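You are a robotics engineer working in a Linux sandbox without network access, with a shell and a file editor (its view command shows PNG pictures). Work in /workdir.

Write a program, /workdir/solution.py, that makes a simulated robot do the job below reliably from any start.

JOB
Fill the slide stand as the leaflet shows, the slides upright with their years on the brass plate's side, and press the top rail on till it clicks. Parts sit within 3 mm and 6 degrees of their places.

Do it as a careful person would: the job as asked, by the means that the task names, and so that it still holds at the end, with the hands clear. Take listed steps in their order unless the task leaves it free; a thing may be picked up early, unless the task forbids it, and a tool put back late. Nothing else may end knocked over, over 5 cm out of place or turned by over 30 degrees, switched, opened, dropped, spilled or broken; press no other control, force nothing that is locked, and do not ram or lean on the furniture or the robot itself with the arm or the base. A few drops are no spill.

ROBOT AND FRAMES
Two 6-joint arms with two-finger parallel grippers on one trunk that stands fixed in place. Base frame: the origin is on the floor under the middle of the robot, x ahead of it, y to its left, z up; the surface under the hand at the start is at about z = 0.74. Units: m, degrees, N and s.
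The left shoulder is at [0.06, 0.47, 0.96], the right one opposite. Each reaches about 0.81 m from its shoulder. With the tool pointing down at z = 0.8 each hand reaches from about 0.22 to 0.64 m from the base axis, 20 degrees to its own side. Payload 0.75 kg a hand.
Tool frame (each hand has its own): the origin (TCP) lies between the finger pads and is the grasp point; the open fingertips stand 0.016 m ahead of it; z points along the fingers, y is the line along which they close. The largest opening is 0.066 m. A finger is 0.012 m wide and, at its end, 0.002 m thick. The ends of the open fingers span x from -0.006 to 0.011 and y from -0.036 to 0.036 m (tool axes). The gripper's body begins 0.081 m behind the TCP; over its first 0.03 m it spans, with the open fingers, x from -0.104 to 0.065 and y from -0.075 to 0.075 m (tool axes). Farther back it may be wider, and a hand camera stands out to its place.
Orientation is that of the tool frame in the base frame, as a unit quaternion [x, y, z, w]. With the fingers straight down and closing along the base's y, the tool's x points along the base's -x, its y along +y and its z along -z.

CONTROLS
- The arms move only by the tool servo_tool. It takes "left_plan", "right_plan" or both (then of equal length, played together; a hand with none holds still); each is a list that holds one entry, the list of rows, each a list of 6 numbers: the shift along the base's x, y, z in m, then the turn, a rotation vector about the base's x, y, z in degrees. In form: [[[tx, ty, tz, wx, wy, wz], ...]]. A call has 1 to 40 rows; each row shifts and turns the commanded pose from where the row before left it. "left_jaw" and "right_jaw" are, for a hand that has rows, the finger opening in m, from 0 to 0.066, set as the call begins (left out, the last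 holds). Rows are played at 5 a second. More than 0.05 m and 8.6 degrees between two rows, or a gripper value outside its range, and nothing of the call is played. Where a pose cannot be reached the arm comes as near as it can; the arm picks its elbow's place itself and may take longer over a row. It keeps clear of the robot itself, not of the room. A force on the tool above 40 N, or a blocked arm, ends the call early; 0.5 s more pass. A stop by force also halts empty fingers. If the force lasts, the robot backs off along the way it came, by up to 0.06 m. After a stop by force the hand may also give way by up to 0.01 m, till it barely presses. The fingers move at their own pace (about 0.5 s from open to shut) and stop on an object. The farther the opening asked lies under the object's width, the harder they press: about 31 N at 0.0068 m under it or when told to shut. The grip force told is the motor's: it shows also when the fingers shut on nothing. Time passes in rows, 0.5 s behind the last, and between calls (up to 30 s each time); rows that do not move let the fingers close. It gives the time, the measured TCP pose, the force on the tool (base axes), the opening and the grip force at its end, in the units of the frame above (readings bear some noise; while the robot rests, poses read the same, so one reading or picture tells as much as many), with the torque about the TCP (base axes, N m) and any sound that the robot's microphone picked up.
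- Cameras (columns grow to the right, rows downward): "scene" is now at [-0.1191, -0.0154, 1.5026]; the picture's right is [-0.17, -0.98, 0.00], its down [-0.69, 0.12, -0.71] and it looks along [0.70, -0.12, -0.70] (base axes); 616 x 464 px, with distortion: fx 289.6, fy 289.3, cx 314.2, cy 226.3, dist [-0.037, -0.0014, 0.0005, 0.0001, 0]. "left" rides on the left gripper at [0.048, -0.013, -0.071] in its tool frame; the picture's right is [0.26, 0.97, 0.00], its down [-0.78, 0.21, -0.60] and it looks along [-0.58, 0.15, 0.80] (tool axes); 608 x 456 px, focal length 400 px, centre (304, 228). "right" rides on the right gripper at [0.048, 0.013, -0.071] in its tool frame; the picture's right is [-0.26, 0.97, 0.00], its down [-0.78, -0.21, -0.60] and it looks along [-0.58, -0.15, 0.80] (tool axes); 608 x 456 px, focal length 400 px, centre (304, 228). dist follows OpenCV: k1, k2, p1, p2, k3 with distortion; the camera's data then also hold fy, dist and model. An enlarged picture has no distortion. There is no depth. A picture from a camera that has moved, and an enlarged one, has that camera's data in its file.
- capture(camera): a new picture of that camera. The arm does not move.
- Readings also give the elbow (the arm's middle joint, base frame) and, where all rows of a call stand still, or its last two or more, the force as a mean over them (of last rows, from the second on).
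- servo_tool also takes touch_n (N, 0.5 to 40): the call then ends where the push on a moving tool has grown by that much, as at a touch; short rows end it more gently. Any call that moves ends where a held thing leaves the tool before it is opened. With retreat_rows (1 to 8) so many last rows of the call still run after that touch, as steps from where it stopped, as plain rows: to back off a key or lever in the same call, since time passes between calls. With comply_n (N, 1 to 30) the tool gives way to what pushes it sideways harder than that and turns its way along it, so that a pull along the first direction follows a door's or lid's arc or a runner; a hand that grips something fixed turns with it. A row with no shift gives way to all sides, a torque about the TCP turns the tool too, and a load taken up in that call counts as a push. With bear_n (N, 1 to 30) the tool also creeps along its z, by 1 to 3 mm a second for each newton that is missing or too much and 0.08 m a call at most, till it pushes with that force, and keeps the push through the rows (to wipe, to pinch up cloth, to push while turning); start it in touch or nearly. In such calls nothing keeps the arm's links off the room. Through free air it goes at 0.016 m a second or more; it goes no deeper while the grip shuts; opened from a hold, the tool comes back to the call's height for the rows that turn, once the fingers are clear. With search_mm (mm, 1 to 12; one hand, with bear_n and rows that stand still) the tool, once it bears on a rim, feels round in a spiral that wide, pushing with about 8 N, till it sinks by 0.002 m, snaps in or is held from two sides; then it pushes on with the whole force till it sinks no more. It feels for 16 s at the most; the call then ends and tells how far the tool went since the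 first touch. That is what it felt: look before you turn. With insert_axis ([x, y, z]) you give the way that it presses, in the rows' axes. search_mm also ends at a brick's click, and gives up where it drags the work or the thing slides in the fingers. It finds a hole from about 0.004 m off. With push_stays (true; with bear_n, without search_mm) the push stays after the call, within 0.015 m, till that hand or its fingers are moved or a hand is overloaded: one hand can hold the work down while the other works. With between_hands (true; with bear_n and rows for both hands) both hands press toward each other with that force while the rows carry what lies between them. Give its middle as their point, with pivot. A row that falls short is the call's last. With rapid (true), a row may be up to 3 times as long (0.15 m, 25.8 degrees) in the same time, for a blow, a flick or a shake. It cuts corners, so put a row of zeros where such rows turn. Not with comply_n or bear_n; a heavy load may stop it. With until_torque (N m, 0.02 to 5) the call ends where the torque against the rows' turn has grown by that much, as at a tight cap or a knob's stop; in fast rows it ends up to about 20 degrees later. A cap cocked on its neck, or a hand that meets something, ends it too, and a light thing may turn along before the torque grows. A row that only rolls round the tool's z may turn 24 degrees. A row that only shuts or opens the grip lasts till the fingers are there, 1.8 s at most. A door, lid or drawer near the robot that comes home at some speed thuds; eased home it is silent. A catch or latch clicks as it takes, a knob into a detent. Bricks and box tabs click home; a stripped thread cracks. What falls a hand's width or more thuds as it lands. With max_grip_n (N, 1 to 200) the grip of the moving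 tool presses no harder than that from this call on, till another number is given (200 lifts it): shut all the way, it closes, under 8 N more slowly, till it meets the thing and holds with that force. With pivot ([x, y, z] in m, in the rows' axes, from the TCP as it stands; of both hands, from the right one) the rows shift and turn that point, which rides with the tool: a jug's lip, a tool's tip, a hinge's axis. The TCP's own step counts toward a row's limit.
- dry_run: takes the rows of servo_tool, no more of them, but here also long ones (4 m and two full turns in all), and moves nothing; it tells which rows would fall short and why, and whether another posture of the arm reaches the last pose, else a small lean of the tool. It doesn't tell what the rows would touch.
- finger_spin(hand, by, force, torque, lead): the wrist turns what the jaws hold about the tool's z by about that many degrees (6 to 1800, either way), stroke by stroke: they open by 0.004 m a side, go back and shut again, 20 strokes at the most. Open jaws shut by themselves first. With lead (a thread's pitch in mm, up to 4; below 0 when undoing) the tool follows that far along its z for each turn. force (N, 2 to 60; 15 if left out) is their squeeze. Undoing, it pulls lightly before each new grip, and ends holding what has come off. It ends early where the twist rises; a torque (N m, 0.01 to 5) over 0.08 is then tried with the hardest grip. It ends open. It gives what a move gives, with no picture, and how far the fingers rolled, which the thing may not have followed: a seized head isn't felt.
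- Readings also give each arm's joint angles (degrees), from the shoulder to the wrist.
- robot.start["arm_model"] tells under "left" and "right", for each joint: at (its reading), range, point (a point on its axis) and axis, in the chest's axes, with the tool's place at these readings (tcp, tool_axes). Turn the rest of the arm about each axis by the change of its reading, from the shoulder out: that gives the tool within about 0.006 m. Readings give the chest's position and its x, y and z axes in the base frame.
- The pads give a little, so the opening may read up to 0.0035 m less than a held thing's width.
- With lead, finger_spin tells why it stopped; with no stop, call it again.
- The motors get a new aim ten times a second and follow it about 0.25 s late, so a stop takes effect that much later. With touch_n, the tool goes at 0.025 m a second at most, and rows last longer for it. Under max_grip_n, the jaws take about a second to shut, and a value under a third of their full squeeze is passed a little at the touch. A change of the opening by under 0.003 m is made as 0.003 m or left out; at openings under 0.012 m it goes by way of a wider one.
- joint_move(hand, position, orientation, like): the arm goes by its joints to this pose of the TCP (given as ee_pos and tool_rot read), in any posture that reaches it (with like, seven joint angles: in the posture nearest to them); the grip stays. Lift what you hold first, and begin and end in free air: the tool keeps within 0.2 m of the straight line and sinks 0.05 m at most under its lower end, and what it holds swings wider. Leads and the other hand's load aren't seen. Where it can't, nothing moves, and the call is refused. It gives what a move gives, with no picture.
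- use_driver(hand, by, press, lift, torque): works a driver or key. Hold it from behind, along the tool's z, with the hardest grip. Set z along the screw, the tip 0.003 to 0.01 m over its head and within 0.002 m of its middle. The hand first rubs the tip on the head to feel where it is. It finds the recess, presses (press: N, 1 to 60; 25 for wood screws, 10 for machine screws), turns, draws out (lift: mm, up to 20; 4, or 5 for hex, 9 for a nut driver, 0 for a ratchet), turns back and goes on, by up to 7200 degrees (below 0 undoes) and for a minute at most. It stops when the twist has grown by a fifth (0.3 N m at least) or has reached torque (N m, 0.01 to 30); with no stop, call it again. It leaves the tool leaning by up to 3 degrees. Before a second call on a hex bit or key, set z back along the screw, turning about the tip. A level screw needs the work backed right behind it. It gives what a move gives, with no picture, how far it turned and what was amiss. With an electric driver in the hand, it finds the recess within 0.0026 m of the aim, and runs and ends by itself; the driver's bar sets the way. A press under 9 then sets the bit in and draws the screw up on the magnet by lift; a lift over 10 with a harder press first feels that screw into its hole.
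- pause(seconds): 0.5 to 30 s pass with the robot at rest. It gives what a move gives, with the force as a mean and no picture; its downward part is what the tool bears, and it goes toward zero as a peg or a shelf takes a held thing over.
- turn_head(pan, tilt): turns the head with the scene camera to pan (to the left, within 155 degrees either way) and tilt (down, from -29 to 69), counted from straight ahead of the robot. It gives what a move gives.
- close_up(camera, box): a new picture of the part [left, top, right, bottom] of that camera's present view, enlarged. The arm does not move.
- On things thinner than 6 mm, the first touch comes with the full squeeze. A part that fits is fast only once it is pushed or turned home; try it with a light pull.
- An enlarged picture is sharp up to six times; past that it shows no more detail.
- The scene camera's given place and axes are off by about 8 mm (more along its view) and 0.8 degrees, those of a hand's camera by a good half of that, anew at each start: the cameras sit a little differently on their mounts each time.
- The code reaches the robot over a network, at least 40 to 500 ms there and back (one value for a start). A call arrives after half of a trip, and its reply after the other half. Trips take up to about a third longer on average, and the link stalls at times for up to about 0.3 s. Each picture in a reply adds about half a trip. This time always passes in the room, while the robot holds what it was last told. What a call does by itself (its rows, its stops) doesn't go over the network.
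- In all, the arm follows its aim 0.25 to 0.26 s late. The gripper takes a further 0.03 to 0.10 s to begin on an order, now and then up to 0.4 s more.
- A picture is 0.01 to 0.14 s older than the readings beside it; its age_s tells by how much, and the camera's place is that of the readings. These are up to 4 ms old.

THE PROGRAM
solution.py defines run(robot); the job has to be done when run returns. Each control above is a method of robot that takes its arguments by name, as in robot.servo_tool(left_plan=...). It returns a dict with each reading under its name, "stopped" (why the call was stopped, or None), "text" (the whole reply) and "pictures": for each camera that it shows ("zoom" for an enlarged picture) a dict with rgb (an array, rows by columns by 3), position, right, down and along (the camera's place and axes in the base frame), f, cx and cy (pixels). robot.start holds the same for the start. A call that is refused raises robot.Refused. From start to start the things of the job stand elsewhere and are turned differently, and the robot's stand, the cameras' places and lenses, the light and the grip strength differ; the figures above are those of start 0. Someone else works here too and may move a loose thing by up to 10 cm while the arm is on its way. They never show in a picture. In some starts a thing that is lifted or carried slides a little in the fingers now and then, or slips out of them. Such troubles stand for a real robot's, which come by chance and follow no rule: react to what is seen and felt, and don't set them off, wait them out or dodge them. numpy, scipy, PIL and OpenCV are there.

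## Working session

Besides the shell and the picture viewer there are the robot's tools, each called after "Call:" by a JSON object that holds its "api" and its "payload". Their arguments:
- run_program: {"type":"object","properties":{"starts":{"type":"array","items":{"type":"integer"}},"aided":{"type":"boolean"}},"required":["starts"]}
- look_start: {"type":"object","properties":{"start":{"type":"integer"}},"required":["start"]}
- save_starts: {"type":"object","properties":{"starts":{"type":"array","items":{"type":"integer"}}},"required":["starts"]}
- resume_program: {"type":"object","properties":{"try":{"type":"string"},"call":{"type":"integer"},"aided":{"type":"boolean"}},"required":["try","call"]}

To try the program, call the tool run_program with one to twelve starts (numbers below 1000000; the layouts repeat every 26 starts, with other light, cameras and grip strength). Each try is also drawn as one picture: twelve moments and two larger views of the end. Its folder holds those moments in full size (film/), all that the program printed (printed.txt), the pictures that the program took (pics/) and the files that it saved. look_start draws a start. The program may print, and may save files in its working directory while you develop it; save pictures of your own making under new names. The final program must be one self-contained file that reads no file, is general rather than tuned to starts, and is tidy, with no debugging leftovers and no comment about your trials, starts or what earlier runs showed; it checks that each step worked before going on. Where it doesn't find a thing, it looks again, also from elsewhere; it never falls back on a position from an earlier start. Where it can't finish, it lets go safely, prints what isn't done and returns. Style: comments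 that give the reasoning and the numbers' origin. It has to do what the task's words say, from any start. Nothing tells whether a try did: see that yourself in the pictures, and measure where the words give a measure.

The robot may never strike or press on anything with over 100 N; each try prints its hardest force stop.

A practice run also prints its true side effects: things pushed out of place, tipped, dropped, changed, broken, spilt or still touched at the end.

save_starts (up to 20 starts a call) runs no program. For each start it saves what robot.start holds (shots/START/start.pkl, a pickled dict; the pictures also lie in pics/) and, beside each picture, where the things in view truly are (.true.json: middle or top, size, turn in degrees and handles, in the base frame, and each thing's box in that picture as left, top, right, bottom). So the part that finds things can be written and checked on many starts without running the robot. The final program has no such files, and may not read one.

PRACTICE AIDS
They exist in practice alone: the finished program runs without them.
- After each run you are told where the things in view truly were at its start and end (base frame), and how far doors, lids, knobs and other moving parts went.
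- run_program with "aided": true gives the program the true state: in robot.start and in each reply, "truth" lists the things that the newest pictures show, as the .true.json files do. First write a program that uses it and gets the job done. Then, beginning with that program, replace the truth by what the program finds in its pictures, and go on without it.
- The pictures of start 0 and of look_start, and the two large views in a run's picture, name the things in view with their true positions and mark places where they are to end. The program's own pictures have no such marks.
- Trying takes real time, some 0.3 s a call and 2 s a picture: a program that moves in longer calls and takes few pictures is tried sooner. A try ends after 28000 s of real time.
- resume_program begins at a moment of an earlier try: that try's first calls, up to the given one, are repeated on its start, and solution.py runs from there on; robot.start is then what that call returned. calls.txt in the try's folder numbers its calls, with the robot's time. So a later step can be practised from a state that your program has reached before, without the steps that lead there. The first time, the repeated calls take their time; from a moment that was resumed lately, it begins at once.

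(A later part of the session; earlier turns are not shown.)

```bash
cd /workdir; cat src/a_geom.py src/b_vis.py
```

```text
import itertools
import re
from functools import partial

import cv2
import numpy as np
from scipy.ndimage import uniform_filter1d
from scipy.optimize import linear_sum_assignment
from scipy.sparse import coo_matrix
from scipy.sparse.csgraph import dijkstra
from scipy.spatial import ConvexHull
from scipy.spatial.transform import Rotation

# --------------------------------------------------------------------------------------
# Poses (4 x 4 matrices, metres)
# --------------------------------------------------------------------------------------
inv = np.linalg.inv
norm = np.linalg.norm
UP = np.array([0.0, 0.0, 1.0])
DOWN = np.diag([-1.0, 1.0, -1.0])       # tool axes with the fingers straight down


def pose(R=np.eye(3), p=(0, 0, 0)):
    T = np.eye(4)
    T[:3, :3], T[:3, 3] = R, p
    return T


def shift(x=0.0, y=0.0, z=0.0):
    return pose(p=(x, y, z))


def turn(axis, degrees):
    c, s = np.cos(np.radians(degrees)), np.sin(np.radians(degrees))
    i, j = {"x": (1, 2), "y": (2, 0), "z": (0, 1)}[axis]
    T = np.eye(4)
    T[i, i], T[i, j], T[j, i], T[j, j] = c, -s, s, c
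    return T


def carry(T, points):
    return np.asarray(points) @ T[:3, :3].T + T[:3, 3]


def gap(A, B):
    """The shift (m) and turn (rad), in base axes, that take pose B to pose A."""
    return np.r_[A[:3, 3] - B[:3, 3], Rotation.from_matrix(A[:3, :3] @ B[:3, :3].T).as_rotvec()]


def nudge(T, d):
    """Pose T shifted by d[:3] and turned about its own origin by d[3:], in base axes."""
    return pose(Rotation.from_rotvec(d[3:]).as_matrix() @ T[:3, :3], T[:3, 3] + d[:3])


def yaw_of(T):
    return np.degrees(np.arctan2(T[..., 1, 0], T[..., 0, 0]))


def lean_of(T):
    return np.degrees(np.arccos(np.clip(T[2, 2], -1, 1)))


def wrap(degrees):
    return (degrees + 180) % 360 - 180


def on_table(x, y, yaw):
    """The pose of something that lies on the table; arrays give an array of poses."""
    x, y, yaw = np.broadcast_arrays(x, y, np.radians(yaw))
    T = np.tile(shift(z=TABLE), x.shape + (1, 1))
    T[..., 0, 0], T[..., 0, 1], T[..., 0, 3] = np.cos(yaw), -np.sin(yaw), x
    T[..., 1, 0], T[..., 1, 1], T[..., 1, 3] = np.sin(yaw), np.cos(yaw), y
    return T


def flattened(T):
    return on_table(T[0, 3], T[1, 3], yaw_of(T))


def spread(mm, degrees):
    """Six standard deviations (m, rad) from one or three each in mm and in degrees."""
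    return np.r_[np.ones(3) * mm / 1000, np.ones(3) * np.radians(degrees)]


# --------------------------------------------------------------------------------------
# The things, as unions of convex parts. Sizes were measured in enlarged pictures.
# --------------------------------------------------------------------------------------
TABLE = 0.74
BASE_TOP = 0.0217       # stand: top of the wooden base; origin under its middle, x along the
POST_TOP = 0.132        # row of posts, the brass plate on the -y side
PITCH = 0.0592          # from post to post
SIDE = 0.05             # slide: a square 3 mm thick; origin in its middle, the year on -y
RAIL_TOP = 0.019        # rail: 200 x 21 mm, origin under its middle, open side down
RAIL_SKIRT = 0.0065     # so far the rail comes down over the posts; the last 2 mm take a push


class Part:
    """A convex solid with its faces (planes) and edges (two corners, two faces)."""

    def __init__(self, corners, stuff):
        self.corners, self.stuff = np.array(corners, float), stuff
        hull = ConvexHull(self.corners)
        planes, face = [], []
        for eq in hull.equations:
            same = [i for i, q in enumerate(planes) if np.abs(eq - q).max() < 1e-6]
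            face.append(same[0] if same else len(planes))
            if not same:
                planes.append(eq)
        self.planes = np.array(planes)
        self.edges = np.array([[*np.delete(tri, k), face[i], face[near[k]]]
                               for i, (tri, near) in enumerate(zip(hull.simplices, hull.neighbors))
                               for k in range(3) if near[k] > i and face[near[k]] != face[i]])

    def hit(self, origin, rays):
        """How many ray lengths it is to the part, per ray (inf for a miss)."""
        slope = rays @ self.planes[:, :3].T
        slope[np.abs(slope) < 1e-12] = 1e-12
        t = -(self.planes[:, :3] @ origin + self.planes[:, 3]) / slope
        enter = np.where(slope < 0, t, -np.inf).max(1)
        leave = np.where(slope > 0, t, np.inf).min(1)
        return np.where((enter < leave) & (leave > 0), enter, np.inf)


def block(x, y, z, stuff, radius=0.0):
    """A box of half sizes x and y between the heights z; bevels stand in for rounded edges."""
    cuts = radius * 0.586 * (1 - np.eye(3)) if radius else [(0, 0, 0)]
    y = y if isinstance(y, tuple) else (-y, y)
    return Part([(sx * (x - c[0]), Y - sy * c[1], Z - sz * c[2]) for sx in (-1, 1)
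                 for sy, Y in zip((-1, 1), y) for sz, Z in zip((-1, 1), z) for c in cuts], stuff)


def stand_parts():
    parts = [block(0.12, 0.0448, (0.001, BASE_TOP), "wood", 0.0032)]
    for x in PITCH * np.array([-1.5, -0.5, 0.5, 1.5]):
        # An H in section: two cheeks 4 mm apart that flare to 8.4 mm, and a tapered web.
        cheek = [(0.002, BASE_TOP), (0.006, BASE_TOP), (0.006, POST_TOP), (0.0042, POST_TOP),
                 (0.002, POST_TOP - 0.0057)]
        web = [(0.0039, BASE_TOP), (0.0039, POST_TOP - 0.004), (0.0018, POST_TOP)]
        for s in (-1, 1):
            parts.append(Part([(x + a, s * y, z) for a in (-0.0069, 0.0069) for y, z in cheek], "black"))
        parts.append(Part([(x + s * w, y, z) for s in (-1, 1) for y in (-0.002, 0.002) for w, z in web], "black"))
    return parts


def finger_parts(opening):
    """The two fingers in the tool frame: wedges from the tip to 64 mm behind the TCP."""
    tip = np.array([(x, y, 0.0168) for x in (-0.0018, 0.0082) for y in (0.0, 0.0017)])
    mid = np.array([(x, y, -0.02) for x in (-0.0148, 0.01555) for y in (0.0035, 0.0179)])
    wedge = np.vstack([tip, tip + 2.2 * (mid - tip)]) + [0, opening / 2, 0]
    return [Part(wedge * [1, s, 1], "finger") for s in (-1, 1)]


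def slide_parts(colour):
    """The frame, and on each face the 35 x 23 mm picture, whose rim shows on any background."""
    return [block(SIDE / 2, 0.0015, (-SIDE / 2, SIDE / 2), colour)] + [
        block(0.0174, y, (-0.0113, 0.0114), "not " + colour) for y in ((-0.0016, -0.0015), (0.0015, 0.0016))]


STAND = stand_parts()
RAIL = [block(0.1, 0.0103, (RAIL_SKIRT, RAIL_TOP), "black", 0.0012), block(0.1, 0.0103, (0, RAIL_SKIRT), "black")]
CAP = shift(z=POST_TOP - RAIL_SKIRT)    # the rail's place on the stand
HOLDER = [block(0.072, y, (0.008, 0.018), "wood") for y in ((-0.06, -0.037), (-0.033, 0.033), (0.037, 0.06))]
HOLDER.append(block(0.072, 0.06, (0, 0.008), "wood"))
SEATS = [shift(x, y, 0.008 + SIDE / 2) for x, y in ((-0.038, -0.035), (0.038, -0.035), (0, 0.035))]
COLOURS = ("red", "yellow", "blue", "green", "white", "purple")
SLIDE = {c: slide_parts(c) for c in COLOURS}


class Thing:
    """Something on the table or in a hand, and where it is believed to be."""

    def __init__(self, name, parts, T, bulk=()):
        self.name, self.parts, self.T = name, parts, T
        self.bulk = bulk        # boxes to keep the hands out of: half length, half width, height


# --------------------------------------------------------------------------------------
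# Seeing: the outline of a model is laid over the picture and pulled onto its edges
# --------------------------------------------------------------------------------------
# Hue of each frame as (log R/G, log B/G) against the white table, from enlarged pictures.
HUE = {"red": (0.95, -0.15), "yellow": (0.22, -1.35), "blue": (-0.35, 0.5),
       "green": (-0.5, -0.45), "purple": (0.32, 0.55), "white": (0.0, 0.0)}
WOOD_HUES = ((0.22, -0.36), (0.5, -0.42))       # the holders and the stand's base


def colour_cast(rgb):
    """The camera's hue for white, from a picture whose brighter half is mostly table."""
    log = np.log(rgb.reshape(-1, 3)[::7] + 6.0)
    light = log.mean(1)
    bright = log[light >= np.percentile(light, 60)]
    return np.median(bright - bright[:, 1:2], axis=0)


class View:
    """One picture, without distortion, and the pose T of its camera."""

    def __init__(self, picture, cast, T=None):
        rgb, self.f = picture["rgb"], picture["f"]
        self.centre = np.array([picture["cx"], picture["cy"]]) - 0.5    # in array indices
        if picture.get("dist") is not None:
            K = np.array([[self.f, 0, picture["cx"]], [0, picture["fy"], picture["cy"]], [0, 0, 1]])
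            square = K.copy()
            square[1, 1] = self.f
            rgb = cv2.undistort(rgb, K, np.asarray(picture["dist"], float), None, square)
        self.T = camera_pose(picture) if T is None else T
        self.size = np.array(rgb.shape[1::-1])
        self.rgb = cv2.GaussianBlur(rgb.astype(np.float32), (0, 0), 0.7)
        log = np.log(cv2.GaussianBlur(self.rgb, (0, 0), 0.7) + 6) - cast.astype(np.float32)
        self.light = log.mean(2)
        self.hue = log[..., [0, 2]] - log[..., 1:2]
        self.free = np.ones(rgb.shape[:2], np.uint8)                    # 0 where hidden
        self.likeness_of, self.edges_of = {}, {}

    def project(self, points):
        c = carry(inv(self.T), points)
        return c[..., :2] / np.maximum(c[..., 2:], 1e-3) * self.f + self.centre

    def rays(self, pixels):
        flat = (np.asarray(pixels, float) - self.centre) / self.f
        return np.concatenate([flat, np.ones_like(flat[..., :1])], -1) @ self.T[:3, :3].T

    def hide(self, thing, margin=4):
        """Rules out the pixels that a thing in front of all others covers."""
        for part in thing.parts:
            hull = cv2.convexHull(self.project(carry(thing.T, part.corners)).clip(-9e3, 9e3).astype(np.int32))
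            cv2.fillConvexPoly(self.free, hull, 0)
            cv2.polylines(self.free, [hull], True, 0, 2 * margin)
        self.edges_of = {}

    def at(self, image, pixels):
        """The image's values at pixels (any shape, ending in column, row)."""
        p = np.asarray(pixels, np.float32).reshape(len(pixels), -1, 2)
        out = cv2.remap(image, p[..., 0], p[..., 1], cv2.INTER_LINEAR, borderMode=cv2.BORDER_REPLICATE)
        return out.reshape(np.shape(pixels)[:-1] + image.shape[2:])

    def shows(self, pixels):
        inside = ((pixels > 3) & (pixels < self.size - 4)).all(-1)
        p = np.where(inside[..., None], pixels, 0).round().astype(int)
        return inside & (self.free[p[..., 1], p[..., 0]] > 0)

    def likeness(self, stuff):
        """An image that is higher on that stuff than around it, by 1 or more at a clear edge."""
        if stuff not in self.likeness_of:
            if stuff in ("black", "finger"):
                image = -self.light / 0.35 - norm(self.hue, axis=2) / 0.4
            elif stuff.startswith("not "):
                image = -self.likeness(stuff[4:])
            elif stuff == "wood":
                image = (self.hue[..., 0] - self.hue[..., 1]) / 0.25
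            else:
                hue = np.float32(HUE[stuff])
                image = -np.minimum(norm(self.hue - hue, axis=2), max(0.7, norm(hue))) / 0.25
                if stuff == "white":
                    image = image + self.light / 0.7
            self.likeness_of[stuff] = image.astype(np.float32)
        return self.likeness_of[stuff]

    def edge_map(self, stuff, direction):
        """At a third of the size: how much each place speaks for (up to 0.65) or against
        (-0.35) an outline of that stuff which faces in one of 16 directions; 0 if hidden."""
        if (stuff, direction) not in self.edges_of:
            w, h = self.size // 3
            small = cv2.resize(self.likeness(stuff)[:3 * h, :3 * w], (w, h), interpolation=cv2.INTER_AREA)
            gx, gy = (cv2.Sobel(small, -1, a, 1 - a) / 4 for a in (1, 0))
            steep = np.hypot(gx, gy) + 1e-6
            angle = direction * np.pi / 8
            facing = np.clip(-(gx * np.cos(angle) + gy * np.sin(angle)) / steep, 0, 1).astype(np.float32)
            free = cv2.erode(self.free, np.ones((5, 5)))[1:3 * h:3, 1:3 * w:3]
            votes = cv2.GaussianBlur(cv2.dilate(np.minimum(steep, 1) * facing ** 8 * free, None), (3, 3), 0)
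            self.edges_of[stuff, direction] = np.pad((votes - 0.35) * free, 2 * SEARCH).astype(np.float32)
        return self.edges_of[stuff, direction]


SEARCH = 45     # thirds of pixels: 7 degrees and 15 mm at 0.15 m make some 130 pixels at worst


def camera_pose(picture):
    axes = np.array([picture["right"], picture["down"], picture["along"]], float).T
    return pose(Rotation.from_matrix(axes).as_matrix(), picture["position"])


def first_hit(view, things, rays):
    """Per ray from the camera: how many ray lengths to the first part, and that part's stuff."""
    best, stuff = np.full(len(rays), np.inf), np.full(len(rays), "", "U10")
    for thing in things:
        back = inv(thing.T)
        origin, local = carry(back, view.T[:3, 3]), rays @ back[:3, :3].T
        for part in thing.parts:
            t = part.hit(origin, local)
            stuff[t < best] = part.stuff
            best = np.minimum(best, t)
    return best, stuff


def outline(view, things, others=(), step=5.0, border=0):
    """Points on the visible outline of things, every few pixels: their places, the picture
    directions that lead out of the thing there, and their stuff."""
    places, normals, stuffs = [np.zeros((0, 3))], [np.zeros((0, 2))], []
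    for thing in things:
        to_camera = inv(view.T) @ thing.T
        eye = inv(to_camera)[:3, 3]
        for part in thing.parts:
            facing = part.planes[:, :3] @ eye + part.planes[:, 3]
            front, corners = facing > 0, carry(to_camera, part.corners)
            # Seen at a glancing angle, a varnished side mirrors the table and has no clear rim.
            glancing = front & (facing < 0.2 * norm(eye)) & (part.planes[:, 2] ** 2 < 0.01) & (part.stuff == "wood")
            for a, b, f, g in part.edges[front[part.edges[:, 2]] != front[part.edges[:, 3]]]:
                A, B = sorted((corners[a], corners[b]), key=lambda c: c[2])
                if B[2] < 0.031 or glancing[f] or glancing[g]:
                    continue
                if A[2] < 0.03:
                    A = A + (B - A) * (0.03 - A[2]) / (B[2] - A[2])
                run = (B[:2] / B[2] - A[:2] / A[2]) * view.f
                # Only the rail's short ends tell where it is; its long edges must not outvote them.
                spacing = step * (np.clip(norm(B - A) / 0.04, 0.35, 3.5) if thing.parts is RAIL else 1)
                n = min(int(norm(run) / spacing + 0.3), 400)
                if n:
                    s = (np.arange(n)[:, None] + 0.5) / n
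                    places.append(A + (B - A) * s * A[2] / (s * A[2] + (1 - s) * B[2]))
                    across = np.cross(A, B)
                    out = -np.sign(across @ corners.mean(0)) * across[:2] / norm(across[:2])
                    normals.append(np.tile(out, (n, 1)))
                    stuffs += [part.stuff] * n
    places, normals, stuffs = carry(view.T, np.vstack(places)), np.vstack(normals), np.array(stuffs, "U10")
    pixels = view.project(places)
    keep = ((pixels > -border) & (pixels < view.size + border)).all(1)
    places, normals, stuffs, pixels = places[keep], normals[keep], stuffs[keep], pixels[keep]
    scene, rays = [*things, *others], places - view.T[:3, 3]
    keep = first_hit(view, scene, rays)[0] > 1 - 0.0005 / norm(rays, axis=1)
    for beside in (1, 3):       # black on black, or wood on wood, makes no edge
        keep &= first_hit(view, scene, view.rays(pixels + beside * normals))[1] != stuffs
    return places[keep], normals[keep], stuffs[keep]


def edge_offsets(view, pixels, normals, stuffs, reach):
    """How many pixels along its normal the best edge lies from each point (nan for none)."""
    s = np.arange(-reach - 2, reach + 2.1, 0.5)
    line = pixels[:, None] + s[:, None] * normals[:, None]
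    along = normals[:, None, ::-1] * [1.5, -1.5]
    colour = sum(view.at(view.rgb, line + k * along) for k in (-1, 0, 1)) / 3
    step = norm(colour[:, 4:] - colour[:, :-4], axis=2)
    drop = np.zeros_like(step)
    for stuff in set(stuffs):
        like = view.at(view.likeness(stuff), line[stuffs == stuff])
        drop[stuffs == stuff] = like[:, :-4] - like[:, 4:]
    drop[stuffs == "white"] = np.maximum(drop[stuffs == "white"], 0.2)      # may be darker than the table
    s, line = s[2:-2], line[:, 2:-2]
    merit = np.minimum(drop, 1.5) * np.exp(-0.5 * (s / reach) ** 2) * (step > 6) * (drop > 0.12) * view.shows(line)
    merit[:, 1:-1] *= (step[:, 1:-1] >= step[:, 2:]) & (step[:, 1:-1] >= step[:, :-2])
    k = merit[:, 1:-1].argmax(1) + 1
    a, b, c = (step[np.arange(len(k)), k + i] for i in (-1, 0, 1))
    offset = s[k] + 0.25 * (a - c) / np.minimum(a - 2 * b + c, -1e-6)       # top of the parabola
    return np.where(merit[np.arange(len(k)), k] > 0, offset, np.nan)


class Fit:
    """A rigid motion that brings things onto their edges in one or more views. The motion is
    reckoned in `frame`, where `sigma` says how far each of its six parts is expected to go."""

    def __init__(self, views, things, others, frame, sigma, start=np.zeros(6)):
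        self.views, self.things, self.others = views, things, others
        self.frame, self.sigma, self.d = frame, sigma, np.array(start)
        self.points = self.agree = 0

    @property
    def motion(self):
        return self.frame @ nudge(np.eye(4), self.d) @ inv(self.frame)

    @property
    def share(self):
        return self.agree / max(self.points, 1)

    @property
    def support(self):
        return self.agree - 0.4 * self.points

    @property
    def score(self):
        return self.support - 1.5 * np.sum((self.d / self.sigma) ** 2)

    def good(self, share=0.5, points=30):
        return self.share >= share and self.agree >= points

    def refine(self, reaches=(6, 4, 3, 2, 2)):
        for reach in reaches:
            moved = [Thing(t.name, t.parts, self.motion @ t.T) for t in self.things]
            rows, offsets, self.points = [np.zeros((0, 6))], [np.zeros(0)], 0
            for view in self.views:
                places, normals, stuffs = outline(view, moved, self.others)
                pixels = view.project(places)
                shown = view.shows(pixels)
                if shown.any():
                    places, normals, pixels = places[shown], normals[shown], pixels[shown]
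                    offsets.append(edge_offsets(view, pixels, normals, stuffs[shown], reach))
                    # pixels along the normal per metre of shift, and per radian of turn
                    depth = carry(inv(view.T), places)[:, 2:]
                    pull = np.c_[normals * view.f, -np.sum(normals * (pixels - view.centre), 1)] / depth
                    pull = pull @ view.T[:3, :3].T @ self.frame[:3, :3]
                    rows.append(np.c_[pull, np.cross(carry(inv(self.frame), places) - self.d[:3], pull)])
                    self.points += len(places)
            J, r = np.vstack(rows), np.concatenate(offsets)
            J, r = J[np.isfinite(r)], r[np.isfinite(r)]
            step, stiff = np.zeros(6), self.sigma ** -2.0
            for width in (reach, reach / 2, reach / 3, reach / 4):      # stray edges count less and less
                weight = 1 / (1 + ((r - J @ step) / width) ** 2) ** 2 / (reach / 2) ** 2
                step = np.linalg.solve(J.T @ (J * weight[:, None]) + np.diag(stiff), J.T @ (weight * r) - stiff * self.d)
            self.d = gap(nudge(nudge(np.eye(4), self.d), step), np.eye(4))
            self.agree = int(np.sum(np.abs(r - J @ step) < 1.0))
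        return self


def fit_near(views, things, others, frame, sigma):
    return Fit(views, things, others, frame, sigma).refine()


def fit_wide(view, things, others, frame, sigma, guesses=60):
    """Like fit_near, for things that may be far from where they are expected: outlines for
    many likely motions are slid over the picture, and the best matches are refined."""
    tried = [Fit([view], things, others, frame, sigma)]
    places, normals, stuffs = outline(view, things, others, step=7.0, border=60)
    if len(places) > 5:
        pick = np.linspace(0, len(places) - 1, min(len(places), 170)).astype(int)
        places, normals, stuffs = places[pick], normals[pick], stuffs[pick]
        maps = [view.edge_map(s, int(round(np.arctan2(n[1], n[0]) * 8 / np.pi)) % 16) for s, n in zip(stuffs, normals)]
        near = view.shows(view.project(places))
        middle = places[near if near.sum() > 5 else slice(None)].mean(0)

        def seen(d, points):
            return view.project(carry(frame @ nudge(np.eye(4), d) @ inv(frame), points))

        # The likeliest motion for a given shift of the middle in the picture.
        J = np.array([seen(1e-4 * e, middle) - seen(np.zeros(6), middle) for e in np.eye(6)]).T * 1e4
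        scatter = inv(J * sigma ** 2 @ J.T + np.eye(2))
        explain = (J * sigma ** 2).T @ scatter
        slid = 3.0 * (np.indices((2 * SEARCH + 1,) * 2)[::-1].transpose(1, 2, 0) - SEARCH)
        unlikely = np.einsum("yxi,ij,yxj->yx", slid, scatter, slid)
        limit = np.array(maps[0].shape[::-1]) - 2 * SEARCH - 1
        rng, found = np.random.default_rng(0), []
        for k in range(guesses):
            # Later guesses stay close to the best ones so far.
            around = sorted(found, key=lambda f: -f[0])[k % 4][1] if k >= guesses // 2 else np.zeros(6)
            d = rng.normal(size=6) * sigma * (0 if k == 0 else 0.5 if k >= guesses // 2 else 1)
            d = around + d - explain @ (J @ d)
            cells = ((seen(d, places) - 1) / 3).round().astype(int) + SEARCH
            votes = -0.7 * np.einsum("yxi,ij,yxj->yx", slid + J @ d, scatter, slid + J @ d) if k else -0.7 * unlikely
            for image, (x, y) in zip(maps, cells):
                if 0 <= x <= limit[0] and 0 <= y <= limit[1]:
                    votes = votes + image[y:y + 2 * SEARCH + 1, x:x + 2 * SEARCH + 1]
            best = np.unravel_index(votes.argmax(), votes.shape)
            found.append((votes[best], d + explain @ slid[best]))
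        for _, d in sorted(found, key=lambda f: -f[0]):
            if len(tried) < 5 and all(np.abs(seen(d, places) - seen(t.d, places)).max() > 9 for t in tried[1:]):
                tried.append(Fit([view], things, others, frame, sigma, d))
    return max((fit.refine((10, 7, 4, 3)) for fit in tried), key=lambda fit: fit.score).refine((3, 2, 2))


def slid_along(fit, bar):
    """The long edges of a bar fit anywhere along its length, and almost as well nearer to a camera
    or farther from it. Each of these ways is tried for a better fit of the ends."""
    for way in [bar[:3, 0]] + [bar[:3, 3] - view.T[:3, 3] for view in fit.views]:
        step = np.r_[fit.frame[:3, :3].T @ way / norm(way), 0, 0, 0]
        fit = max([fit] + [Fit(fit.views, fit.things, fit.others, fit.frame, fit.sigma, fit.d + step * s).refine((6, 4, 3, 2, 2))
                           for s in (-0.016, -0.008, 0, 0.008, 0.016)], key=lambda f: f.score)
    return fit


def fit_either(view, things, others, frame, near, far):
    """The near fit if it is convincing, else the better of it and the wide one."""
    fit = fit_near([view], things, others, frame, near)
    return fit if fit.good(0.78) else max(fit, fit_wide(view, things, others, frame, far), key=lambda f: f.score)
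```

```bash
cd /workdir; cat src/c_arm.py src/d_plan.py
```

```text
# --------------------------------------------------------------------------------------
# The arms
# --------------------------------------------------------------------------------------
SHOULDER = {"left": np.array([0.06, 0.47, 0.96]), "right": np.array([0.06, -0.47, 0.96])}
UPPER_ARM, FOREARM, HAND = 0.3058, 0.3, 0.2     # from the arm model in robot.start
UPPER_ARM_BEND = 11.2                           # degrees; the elbow stands ahead of the upper arm
STRETCH = 0.6                                   # shoulder to wrist, with the arm all but straight
# The joints' ranges; the wrist stays 15 degrees bent, as it would flip over when straight.
LIMITS = np.array([[-170, -90, 0, -100, 15, -175], [170, 70, 160, 100, 126, 175]])
STIFFNESS = np.array([150, 280, 250, 50, 150, 10])      # N m per radian, from pushes against a stop
OPEN = 0.066
CLEAR = 0.965       # TCP height at which a hanging slide passes the posts (0.872) with 4 cm to spare


class Trouble(Exception):
    """A step did not work out; the text says how."""


class Dropped(Trouble):
    def __init__(self, thing):
        super().__init__(f"the {thing.name} slipped out of the fingers")
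        self.thing = thing


def posture(side, T):
    """Shoulder-to-wrist distance and the six joint angles (elbow up) for tool poses."""
    wrist = T[..., :3, 3] - HAND * T[..., :3, 2] - SHOULDER[side]
    stretch, (x, y, z) = norm(wrist, axis=-1), np.moveaxis(wrist, -1, 0)
    waist, slope = np.arctan2(y, x), np.arctan2(np.hypot(x, y), z)
    upper, fore = (np.arccos(np.clip((a * a + stretch ** 2 - b * b) / (2 * a * stretch), -1, 1))
                   for a, b in ((UPPER_ARM, FOREARM), (FOREARM, UPPER_ARM)))
    shoulder, pitch = slope - upper - np.radians(UPPER_ARM_BEND), slope + fore
    along = np.stack([np.cos(waist) * np.sin(pitch), np.sin(waist) * np.sin(pitch), np.cos(pitch)], -1)
    across = np.stack([-np.sin(waist), np.cos(waist), 0 * waist], -1)
    M = np.stack([np.cross(across, along), across, along], -2) @ T[..., :3, :3]     # tool in forearm axes
    return stretch, np.degrees([waist, shoulder, pitch - shoulder, np.arctan2(M[..., 1, 2], M[..., 0, 2]),
                                np.arccos(np.clip(M[..., 2, 2], -1, 1)), np.arctan2(M[..., 2, 1], -M[..., 2, 0])])


def tool_pose(side, q):
    """The tool pose for six joint angles."""
    return (shift(*SHOULDER[side]) @ turn("z", q[0]) @ turn("y", q[1] + UPPER_ARM_BEND) @ shift(z=UPPER_ARM)
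            @ turn("y", q[2] - UPPER_ARM_BEND) @ shift(z=FOREARM)
            @ turn("z", q[3]) @ turn("y", q[4]) @ turn("z", q[5]) @ shift(z=HAND))


def slack(side, T):
    """How far (m) a pose is inside the arm's range; a degree counts as 3 mm. The straighter the
    wrist, the farther its two rolling joints must go to turn the tool by a degree. With the
    wrist less than 0.14 m ahead, the arm would meet the trunk."""
    stretch, q = posture(side, T)
    degrees = np.minimum(q.T - LIMITS[0], LIMITS[1] - q.T).T
    degrees[[3, 5]] *= np.sin(np.radians(q[4]))
    return np.min([STRETCH - stretch, 0.003 * degrees.min(0), T[..., 0, 3] - HAND * T[..., 0, 2] - 0.14], axis=0)


def joints(side, T):
    """The joint angles for T, or for a pose near it that is within the arm's range."""
    wrist = T[:3, 3] - HAND * T[:3, 2] - SHOULDER[side]
    excess = max(1 - np.sqrt((STRETCH - 0.008) ** 2 - wrist[2] ** 2) / norm(wrist[:2]), 0)
    return np.clip(posture(side, shift(*-excess * wrist[:2]) @ T)[1], LIMITS[0] + 2, LIMITS[1] - 2)


def route(side, A, B, step, degrees=7.5):
    """Poses along the straight way from A to B; the wrist rolls the way round that is open."""
    axis = np.cross(A[:3, 2], B[:3, 2])
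    tilt = axis * np.arctan2(norm(axis), A[:3, 2] @ B[:3, 2]) / max(norm(axis), 1e-9)
    roll = yaw_of(inv(nudge(A, np.r_[0, 0, 0, tilt])) @ B)
    roll += 360 * round((posture(side, B)[1][5] - posture(side, A)[1][5] - roll) / 360)
    d = np.r_[B[:3, 3] - A[:3, 3], tilt]
    n = int(np.ceil(max(norm(d[:3]) / step, np.hypot(np.degrees(norm(tilt)), roll) / degrees, 0.1)))
    return [nudge(A, d * s) @ turn("z", roll * s) for s in np.arange(1, n + 1) / n]


def at_height(T, z):
    return shift(z=z - T[2, 3]) @ T


def swing(side, A, B):
    """Poses from A to B by even steps of the joints, which unlike the straight way never leave
    the arm's range. None is lower than both ends."""
    a, b, d = joints(side, A), joints(side, B), gap(B, A)
    n = int(max(norm(d[:3]) / 0.038, np.degrees(norm(d[3:])) / 7.5, np.abs(b - a).max() / 8)) + 1
    poses = [tool_pose(side, q) for q in np.linspace(a, b, n + 1)[1:]]
    return [at_height(T, max(T[2, 3], min(A[2, 3], B[2, 3]))) for T in poses]


class Link:
    """The robot and its newest readings."""

    def __init__(self, robot):
        self.robot, self.now, self.clicks = robot, robot.start, 0

    def call(self, control, **arguments):
        reply = getattr(self.robot, control)(**arguments)
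        if "left_ee_pos" in reply:
            self.now = reply
        self.clicks += bool(re.search("heard:.*(snap|click)", reply["text"]))
        return reply


class Arm:
    """One arm. Three poses of its tool are kept apart: the commanded one, the one the motors
    read (joint friction lies between the two), and the true one, which only the camera shows.
    All targets given to the methods are true poses."""

    def __init__(self, link, side):
        self.link, self.side = link, side
        self.sense = np.zeros(6)                            # which way each joint last moved
        self.resume()
        self.errors = []                                    # (reading, true pose less reading)
        self.load = self.held = self.span = None            # what it carries, its pose in the hand, its width
        self.source = None                                  # where the hand took it
        picture = link.now["pictures"][side]
        self.mount = inv(self.read) @ camera_pose(picture)
        self.cast = colour_cast(picture["rgb"])
        self.home = pose(DOWN, (0.28, 0.44 * np.sign(SHOULDER[side][1]), 1.06))

    def reading(self, name):
        return self.link.now[f"{self.side}_{name}"]

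    @property
    def read(self):
        return pose(Rotation.from_quat(self.reading("tool_rot")).as_matrix(), self.reading("ee_pos"))

    def error(self, T):
        """True pose less reading near T, from the looks taken so far: near and recent ones
        count most. Unseen errors are taken to be zero."""
        total, weights = np.zeros(6), 1e-5
        for age, (where, error) in enumerate(reversed(self.errors)):
            d = gap(T, nudge(where, error))
            weight = 0.7 ** min(age, 6) / (0.03 + norm(d[:3]) / 0.05 + norm(d[3:]) / 0.4) ** 3
            total, weights = total + weight * error, weights + weight
        return total / weights

    @property
    def true(self):
        if self.errors and np.array_equal(self.errors[-1][0], self.read):
            return nudge(*self.errors[-1])
        return nudge(self.read, self.error(nudge(self.read, self.error(self.read))))

    def learn(self, true):
        self.errors = [e for e in self.errors if not np.array_equal(e[0], self.read)]
        self.errors.append((self.read, gap(true, self.read)))

    def to_reading(self, T):
        return nudge(T, -self.error(T))

    def slack(self, T):
        """As slack(), for true poses that lie close together."""
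        error = self.error(np.reshape(T, (-1, 4, 4))[0])
        read = np.array(T)
        read[..., :3, :3] = Rotation.from_rotvec(-error[3:]).as_matrix() @ read[..., :3, :3]
        read[..., :3, 3] -= error[:3]
        return slack(self.side, read)

    def lead(self, q):
        """The command at which the joints come to rest at q. Each stops short on the side it
        came from; the shoulder's friction and sag grow with the arm's reach. (Degrees, measured
        by stepping the joints to and fro.)"""
        reach = UPPER_ARM * np.sin(np.radians(q[1] + UPPER_ARM_BEND)) + FOREARM * np.sin(np.radians(q[1] + q[2]))
        friction = np.array([0.1, 0.15 + 1.35 * reach, 0.45, 0.18, 0.25, 0.1])
        return tool_pose(self.side, q + friction * self.sense + [0, 1.3 - 3.7 * reach, 0.15, 0, -0.9, 0])

    def play(self, readings, jaw=None, touching=False, **options):
        """Leads the tool through these poses, as they are to be read; without any it holds still.
        A stop that was not asked for is trouble."""
        rows, q = [], posture(self.side, self.aim)[1]
        for k, T in enumerate(readings):
            before, q = q, joints(self.side, T)
            self.sense = np.clip(self.sense + (q - before) / 0.1, -1, 1)
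            # A first row takes up the friction, so that all joints set off together.
            for command in [self.lead(before)] * (k == 0) + [self.lead(q)]:
                d = gap(command, self.command)
                n = int(max(norm(d[:3]) / 0.049, np.degrees(norm(d[3:])) / 8.5)) + 1
                rows += [[*(d[:3] / n).tolist(), *np.degrees(d[3:] / n).tolist()]] * n
                self.command = command
        if jaw is not None:
            options[self.side + "_jaw"] = float(jaw)
        rows = rows or [[0.0] * 6] * 3
        for first in range(0, len(rows), 40):
            reply = self.link.call("servo_tool", **{self.side + "_plan": [rows[first:first + 40]]}, **options)
            if self.load and self.reading("width") < self.span - 0.003:
                lost, self.load = self.load, None
                self.resume()
                raise Dropped(lost)
            if reply["stopped"]:
                self.resume()
                if "touch_n" in options:
                    return reply
                raise Trouble(f"the {self.side} arm was stopped: {reply['stopped']}")
            if "out of reach" in reply["text"]:     # the robot has then cut the command short
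                self.resume()
                if norm(gap(self.read, tool_pose(self.side, q)) / spread(25, 10)) > 1:
                    raise Trouble(f"the {self.side} arm fell short of its aim")
                return reply
        if touching:
            self.aim = readings[-1] if readings else self.aim
        elif readings:      # a third of each miss is noise, which must not be chased
            self.aim = self.read
            self.command = nudge(self.command, 0.7 * gap(self.lead(posture(self.side, self.aim)[1]), self.command))
        return reply

    def resume(self):
        """Takes the command to be where the tool stands."""
        self.aim = self.read
        self.command = self.lead(posture(self.side, self.aim)[1])

    def grip(self, jaw, **options):
        self.play([], jaw, **options)
        return self.reading("width")

    def carry_off(self, thing):
        self.load, self.held, self.span = thing, inv(self.true) @ thing.T, self.reading("width")
        self.source = self.true

    def bringing(self, target):
        """The tool pose that brings the load to the target. A tilt of about a degree is left as it
        is: the wrist's backlash would swallow the turn and shift the tool instead."""
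        load = self.true @ self.held
        d = gap(target, load)
        d[3:5] *= norm(d[3:5]) > np.radians(1.1)
        return nudge(load, d) @ inv(self.held)

    def glide(self, *targets, step=0.035, **options):
        poses = [self.aim]
        for T in targets:
            poses += route(self.side, poses[-1], self.to_reading(T), step)
        return self.play(poses[1:], **options)

    def move_by(self, x=0.0, y=0.0, z=0.0, step=0.01, **options):
        return self.play(route(self.side, self.aim, shift(x, y, z) @ self.aim, step), **options)

    def travel(self, *targets, **options):
        """Up to the clear height, across by way of the targets, and down to the last."""
        targets = [self.to_reading(T) for T in targets]
        above = [at_height(T, max(T[2, 3], CLEAR)) for T in (self.aim, *targets)]
        across = [T for A, B in zip(above, above[1:]) for T in swing(self.side, A, B)]
        self.play(route(self.side, self.aim, above[0], 0.035) + across
                  + route(self.side, above[-1], targets[-1], 0.035), **options)

    def relax(self):
        """Brings the command to where the tool stands, so that it neither pushes nor pulls."""
        self.aim, self.sense = self.read, np.zeros(6)
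        self.play([self.aim], touching=True)

    def give(self):
        """The joints are springs: so far must the command be moved for the tool to lift with 1 N
        and to do nothing else. (A command that is merely higher also pulls sideways.)"""
        q = posture(self.side, self.read)[1]
        J = np.array([gap(tool_pose(self.side, q + e), self.read) for e in 0.1 * np.eye(6)]).T / np.radians(0.1)
        return J @ (J[2] / STIFFNESS)

    def press(self, is_done):
        """Pushes straight down, harder and harder till is_done(), and lets up again."""
        start, give, trim = self.read, self.give(), np.zeros(6)
        for force in range(4, 37, 3):
            if is_done() or self.reading("force")[2] > 33:      # the robot stops at 40 N
                break
            self.play(route(self.side, self.aim, nudge(start, trim - force * give), 0.004), touching=True)
            trim[:2] -= gap(self.read, start)[:2]
            trace("press", force, gap(self.read, start), self.reading("force"))
        self.play(route(self.side, self.aim, at_height(start, self.read[2, 3]), 0.008), touching=True)
        return is_done()

    def park(self):
        if norm(self.read[:3, 3] - self.home[:3, 3]) > 0.04:
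            try:
                self.travel(self.home)
            except Trouble:
                if self.read[2, 3] > CLEAR - 0.03:      # in free air the robot may find its own way
                    self.link.call("joint_move", hand=self.side, position=self.home[:3, 3].tolist(),
                                   orientation=Rotation.from_matrix(DOWN).as_quat().tolist())
                    self.resume()
                raise

    def settle(self, target, within=0.001, **options):
        """Moves slowly to the target, and again while the reading is off it."""
        wanted = self.to_reading(target)
        for _ in range(3):
            self.play(route(self.side, self.aim, wanted, 0.012), **options)
            miss = gap(wanted, self.read)
            if norm(miss[:2]) < within and abs(miss[2]) < 2 * within:
                break
        return miss

    def feel_down(self):
        """Lowers the hand in small steps till it meets something. Friction alone can leave the
        hand behind or raise the force, but not both."""
        forces = []
        for _ in range(13):
            self.move_by(z=-0.004, step=0.004, touching=True)
            forces.append(self.reading("force")[2])
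            behind = self.read[2, 3] - self.aim[2, 3]
            if behind > 0.004 and forces[-1] > forces[0] + 4 or behind > 0.011:
                return
        raise Trouble("the table is not felt")

    def feel_table(self):
        """Touches the table with a fingertip, which tells the hand's true height."""
        self.feel_down()
        tips = np.vstack([carry(self.true, part.corners) for part in finger_parts(self.reading("width"))])
        trace("felt", float(1e3 * (tips[:, 2].min() - TABLE)))
        self.learn(shift(z=TABLE - tips[:, 2].min()) @ self.true)

    def fingers(self, tool):
        return Thing("fingers", finger_parts(self.reading("width")), tool)

    def look(self):
        picture = self.link.call("capture", camera=self.side)["pictures"][self.side]
        view = View(picture, self.cast, self.true @ self.mount)
        view.hide(self.fingers(self.true))
        return view

    def find_mount(self):
        """The camera sits up to 12 mm off its given place; the fingers' outline shows where."""
        view = self.look()
        view.T, view.free[:] = self.mount, 1
        fingers, sigma = [self.fingers(np.eye(4))], spread([4, 4, 7], 0.25)
        fits = [fit_wide(view, fingers, [], self.mount, sigma)]
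        fits += [Fit([view], fingers, [], self.mount, sigma, [0, 0, z, 0, 0, 0]).refine((30, 20, 10, 6, 3, 2))
                 for z in (-0.012, 0, 0.012)]
        fit = max(fits, key=lambda f: f.score)
        if fit.good(0.7):
            self.mount = inv(fit.motion) @ self.mount
        return fit.good(0.7)

    def locate(self, view, things, others=(), mm=7.0, degrees=3.0):
        """Fits the things in the hand camera's view and learns from that where the hand truly
        is. Returns the fit, or None if the things are not where they should be."""
        tool, bar = self.true, things[0].parts is RAIL
        # A plain bar shows neither its roll nor its distance well. Roll and height are therefore
        # held nearly fixed; the height is read to 4 mm, while the head places things to 11 mm.
        frame, free = pose(things[0].T[:3, :3], tool[:3, 3]), np.array([1, 1, 0.4, 0.1, 1, 1]) if bar else 1
        fit = fit_either(view, things, others, frame, free * spread(mm, degrees), free * spread([11, 11, 5], 3))
        if bar:
            fit = slid_along(fit, things[0].T)
        trace("locate", view, fit)
        if not fit.good():
            return None
        self.learn(inv(fit.motion) @ tool)
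        view.T = self.true @ self.mount
        return fit


# --------------------------------------------------------------------------------------
# Grips (the tool's pose in the frame of the thing), and ways across the table
# --------------------------------------------------------------------------------------
STAND_BULK = [(0.12, 0.045, BASE_TOP), (0.1, 0.011, POST_TOP + RAIL_TOP - RAIL_SKIRT)]
RAIL_BULK = [(0.1, 0.011, RAIL_TOP)]
HOLDER_BULK = [(0.072, 0.06, 0.018), (0.064, 0.037, 0.008 + SIDE)]
# The underside of the gripper's body, as the task gives it.
BODY = np.array([(x, y, -0.081) for x in np.linspace(-0.104, 0.065, 7) for y in np.linspace(-0.075, 0.075, 7)])
HAND_POINTS = np.vstack([BODY[::2] + [0, 0, z] for z in (0.04, 0, -0.06, -0.12)])      # up to the wrist
# The free table top: its front edge is at x = 0.19, and the leaflet stands behind x = 0.75.
ROOM = np.array([[0.2, -0.52], [0.74, 0.52]])


def slide_grip(tilt):
    """A slide is taken by its side edges, with the camera on the year's side: from there it
    sees both the slide and the posts. The grip is 29 mm deep, which leaves 21 mm to go into the
    grooves. Tilting towards the camera's side adds reach."""
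    return shift(z=0.002) @ turn("x", tilt) @ turn("z", 90) @ pose(DOWN) @ shift(-0.003, 0, -0.011)


def top_grip(x, z, spin, tilt, roll=0):
    """A grip from above with the pads' middle at (x, 0, z). At spin 0 and 180 the jaws close
    across the thing; tilt turns about the line of closing, roll turns that line out of level."""
    return (shift(x, 0, z) @ turn("x", roll) @ turn("z", spin) @ pose(DOWN) @ turn("y", tilt)
            @ shift(-0.003, 0, -0.011))


def top_grips(xs, z, spins, tilts, rolls=(0,)):
    """Grips with their drawbacks: upright ones near the middle guide a thing best."""
    return [(top_grip(x, z + abs(roll) / 3000, spin, tilt, roll), abs(x) / 0.03 + abs(tilt) / 25 + abs(roll) / 4)
            for x, spin, tilt, roll in itertools.product(xs, spins, tilts, rolls)]


TILTS = (0, -15, 15, -30, 30, -45, 45)
POST_GRIPS = top_grips(PITCH * np.array([-1.5, -0.5, 0.5, 1.5]), POST_TOP - 0.022, (0, 180), TILTS)
BARE_POST_GRIPS = top_grips(PITCH * np.array([-1.5, -0.5, 0.5, 1.5]), POST_TOP - 0.022, (0, 90, 180, 270), TILTS)
RAIL_GRIPS = top_grips((0, -0.04, 0.04, -0.08, 0.08), 0.012, (0, 180), TILTS, (0, -16, 16))
CAPPING_GRIPS = top_grips((0, -0.015, 0.015), 0.009, (0, 180), (0, -10, 10, -20, 20, -30, 30))
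CAPPED_GRIPS = [(CAP @ G, cost) for G, cost in top_grips((0, -0.04, 0.04, -0.085, 0.085), 0.009, (0, 180), TILTS)]


def clearance(T, points, things):
    """How far points of the tool keep from things, for tool poses T."""
    points, least = points @ np.swapaxes(T[..., :3, :3], -1, -2) + T[..., None, :3, 3], np.inf
    for thing in things:
        local = carry(inv(thing.T), points)
        local[..., :2] = np.abs(local[..., :2])
        for box in thing.bulk:
            least = np.minimum(least, (local - box).max(-1).min(-1))
    return least


def body_clearance(T, things):
    """How far the gripper's body keeps from the table and from things."""
    return np.minimum((T[..., 2, :3] @ BODY.T).min(-1) + T[..., 2, 3] - TABLE, clearance(T, BODY, things))


def hand_clearance(T, other):
    """The gap between two hands, each taken as a ball round its fingers and one round its body."""
    balls = (((0, 0, -0.02, 1), 0.045), ((-0.02, 0, -0.11, 1), 0.115))
    return np.min([norm(T @ a - other @ b, axis=-1) - r - s for a, r in balls for b, s in balls], axis=0)


def finger_clearance(T, opening, things):
    corners = np.array([part.corners for part in finger_parts(opening)])
    points = [corners[:, :4] + s * (corners[:, 4:] - corners[:, :4]) for s in np.linspace(0, 1, 6)]
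    return clearance(T, np.reshape(points, (-1, 3)), things)


class Floor:
    """All the ways in which one thing can lie on the table, in steps of 15 mm and 7.5 degrees,
    and the cheapest way to slide it to each of them."""

    def __init__(self, thing, obstacles, grips, arms):
        self.x, self.y = (p + 0.015 * np.arange(*np.round((ends - p) / 0.015)) for p, ends in zip(thing.T[:2, 3], ROOM.T))
        self.yaw = yaw_of(thing.T) + 7.5 * np.arange(48)
        self.places = np.stack(np.meshgrid(self.x, self.y, self.yaw, indexing="ij"), -1)
        room = self.room(thing, obstacles)
        in_reach = False
        for wrist in np.unique(np.round([carry(G, [0, 0, -HAND]) for G, _ in grips], 2), axis=0):
            x, y, z = self.where(wrist)
            for sx, sy, sz in (SHOULDER[arm.side] for arm in arms):
                in_reach = in_reach | ((x - sx) ** 2 + (y - sy) ** 2 < 0.585 ** 2 - (z - sz) ** 2)
        index = np.arange(room.size).reshape(room.shape)
        start = index[np.abs(self.x - thing.T[0, 3]).argmin(), np.abs(self.y - thing.T[1, 3]).argmin(), 0]
        passable = (room > 0.001) & in_reach | (index == start)
        passable[[0, -1]] = passable[:, [0, -1]] = False
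        # A step costs its length, times a toll that grows steeply near other things.
        toll, edges = 1 + (0.02 / (room.ravel() + 0.001)) ** 2, []
        for step in list(itertools.product((-1, 0, 1), repeat=3))[:13]:
            both = passable & np.roll(passable, step, (0, 1, 2))
            a, b = index[both], np.roll(index, step, (0, 1, 2))[both]
            edges.append((norm(np.multiply(step, [0.015, 0.015, 0.011])) * (toll[a] + toll[b]) / 2, a, b))
        cost, a, b = map(np.concatenate, zip(*edges))
        graph = coo_matrix((cost, (a, b)), shape=(index.size,) * 2)
        self.cost, self.previous = dijkstra(graph, False, start, return_predecessors=True)

    def where(self, point):
        """x, y and z of a point of the thing, as arrays that broadcast over all places."""
        x, y, z = (on_table(0, 0, self.yaw)[:, :3] @ [*point, 1]).T
        return self.x[:, None, None] + x, self.y[:, None] + y, z

    def room(self, thing, obstacles, pixel=0.002):
        """Per place, the gap between the thing's rim and the obstacles or the table's rim."""
        free = np.zeros(((ROOM[1] - ROOM[0]) / pixel).astype(int)[::-1], np.uint8)
        free[1:-1, 1:-1] = 1
        for other in obstacles:
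            corners = carry(other.T, np.array([(1, 1, 0), (1, -1, 0), (-1, -1, 0), (-1, 1, 0)]) * other.bulk[0])
            cv2.fillConvexPoly(free, ((corners[:, :2] - ROOM[0]) / pixel).round().astype(np.int32), 0)
        distance = cv2.distanceTransform(free, cv2.DIST_L2, 5).T * pixel
        (a, b, _), room = thing.bulk[0], np.inf
        for x, y in itertools.product(np.linspace(-a, a, 17), np.linspace(-b, b, 2 + int(b / 0.009))):
            if abs(x) == a or abs(y) == b:
                cells = zip(self.where((x, y, 0)), ROOM[0], distance.shape)
                room = np.minimum(room, distance[tuple(((p - low) / pixel).round().astype(int).clip(0, n - 1) for p, low, n in cells)])
        return room

    def way(self, penalty):
        """The poses on the way to the place where cost and penalty are least, or None. The
        penalty is a function of poses; the cheapest places are asked first."""
        places = self.places.reshape(-1, 3)
        order = np.argsort(self.cost)[:np.isfinite(self.cost).sum()]
        least, nodes = np.inf, None
        for first in range(0, len(order), 1500):
            batch = order[first:first + 1500]
            if self.cost[batch[0]] < least:
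                total = self.cost[batch] + penalty(on_table(*places[batch].T))
                if total.min() < least:
                    least, nodes = total.min(), [batch[total.argmin()]]
        if nodes is None:
            return None
        while self.previous[nodes[-1]] >= 0:
            nodes.append(self.previous[nodes[-1]])
        places = places[nodes[::-1]]
        places[:, 2] = np.degrees(np.unwrap(np.radians(places[:, 2])))
        places[1:-1] = uniform_filter1d(places, 3, axis=0)[1:-1]
        return on_table(*places.T)
```

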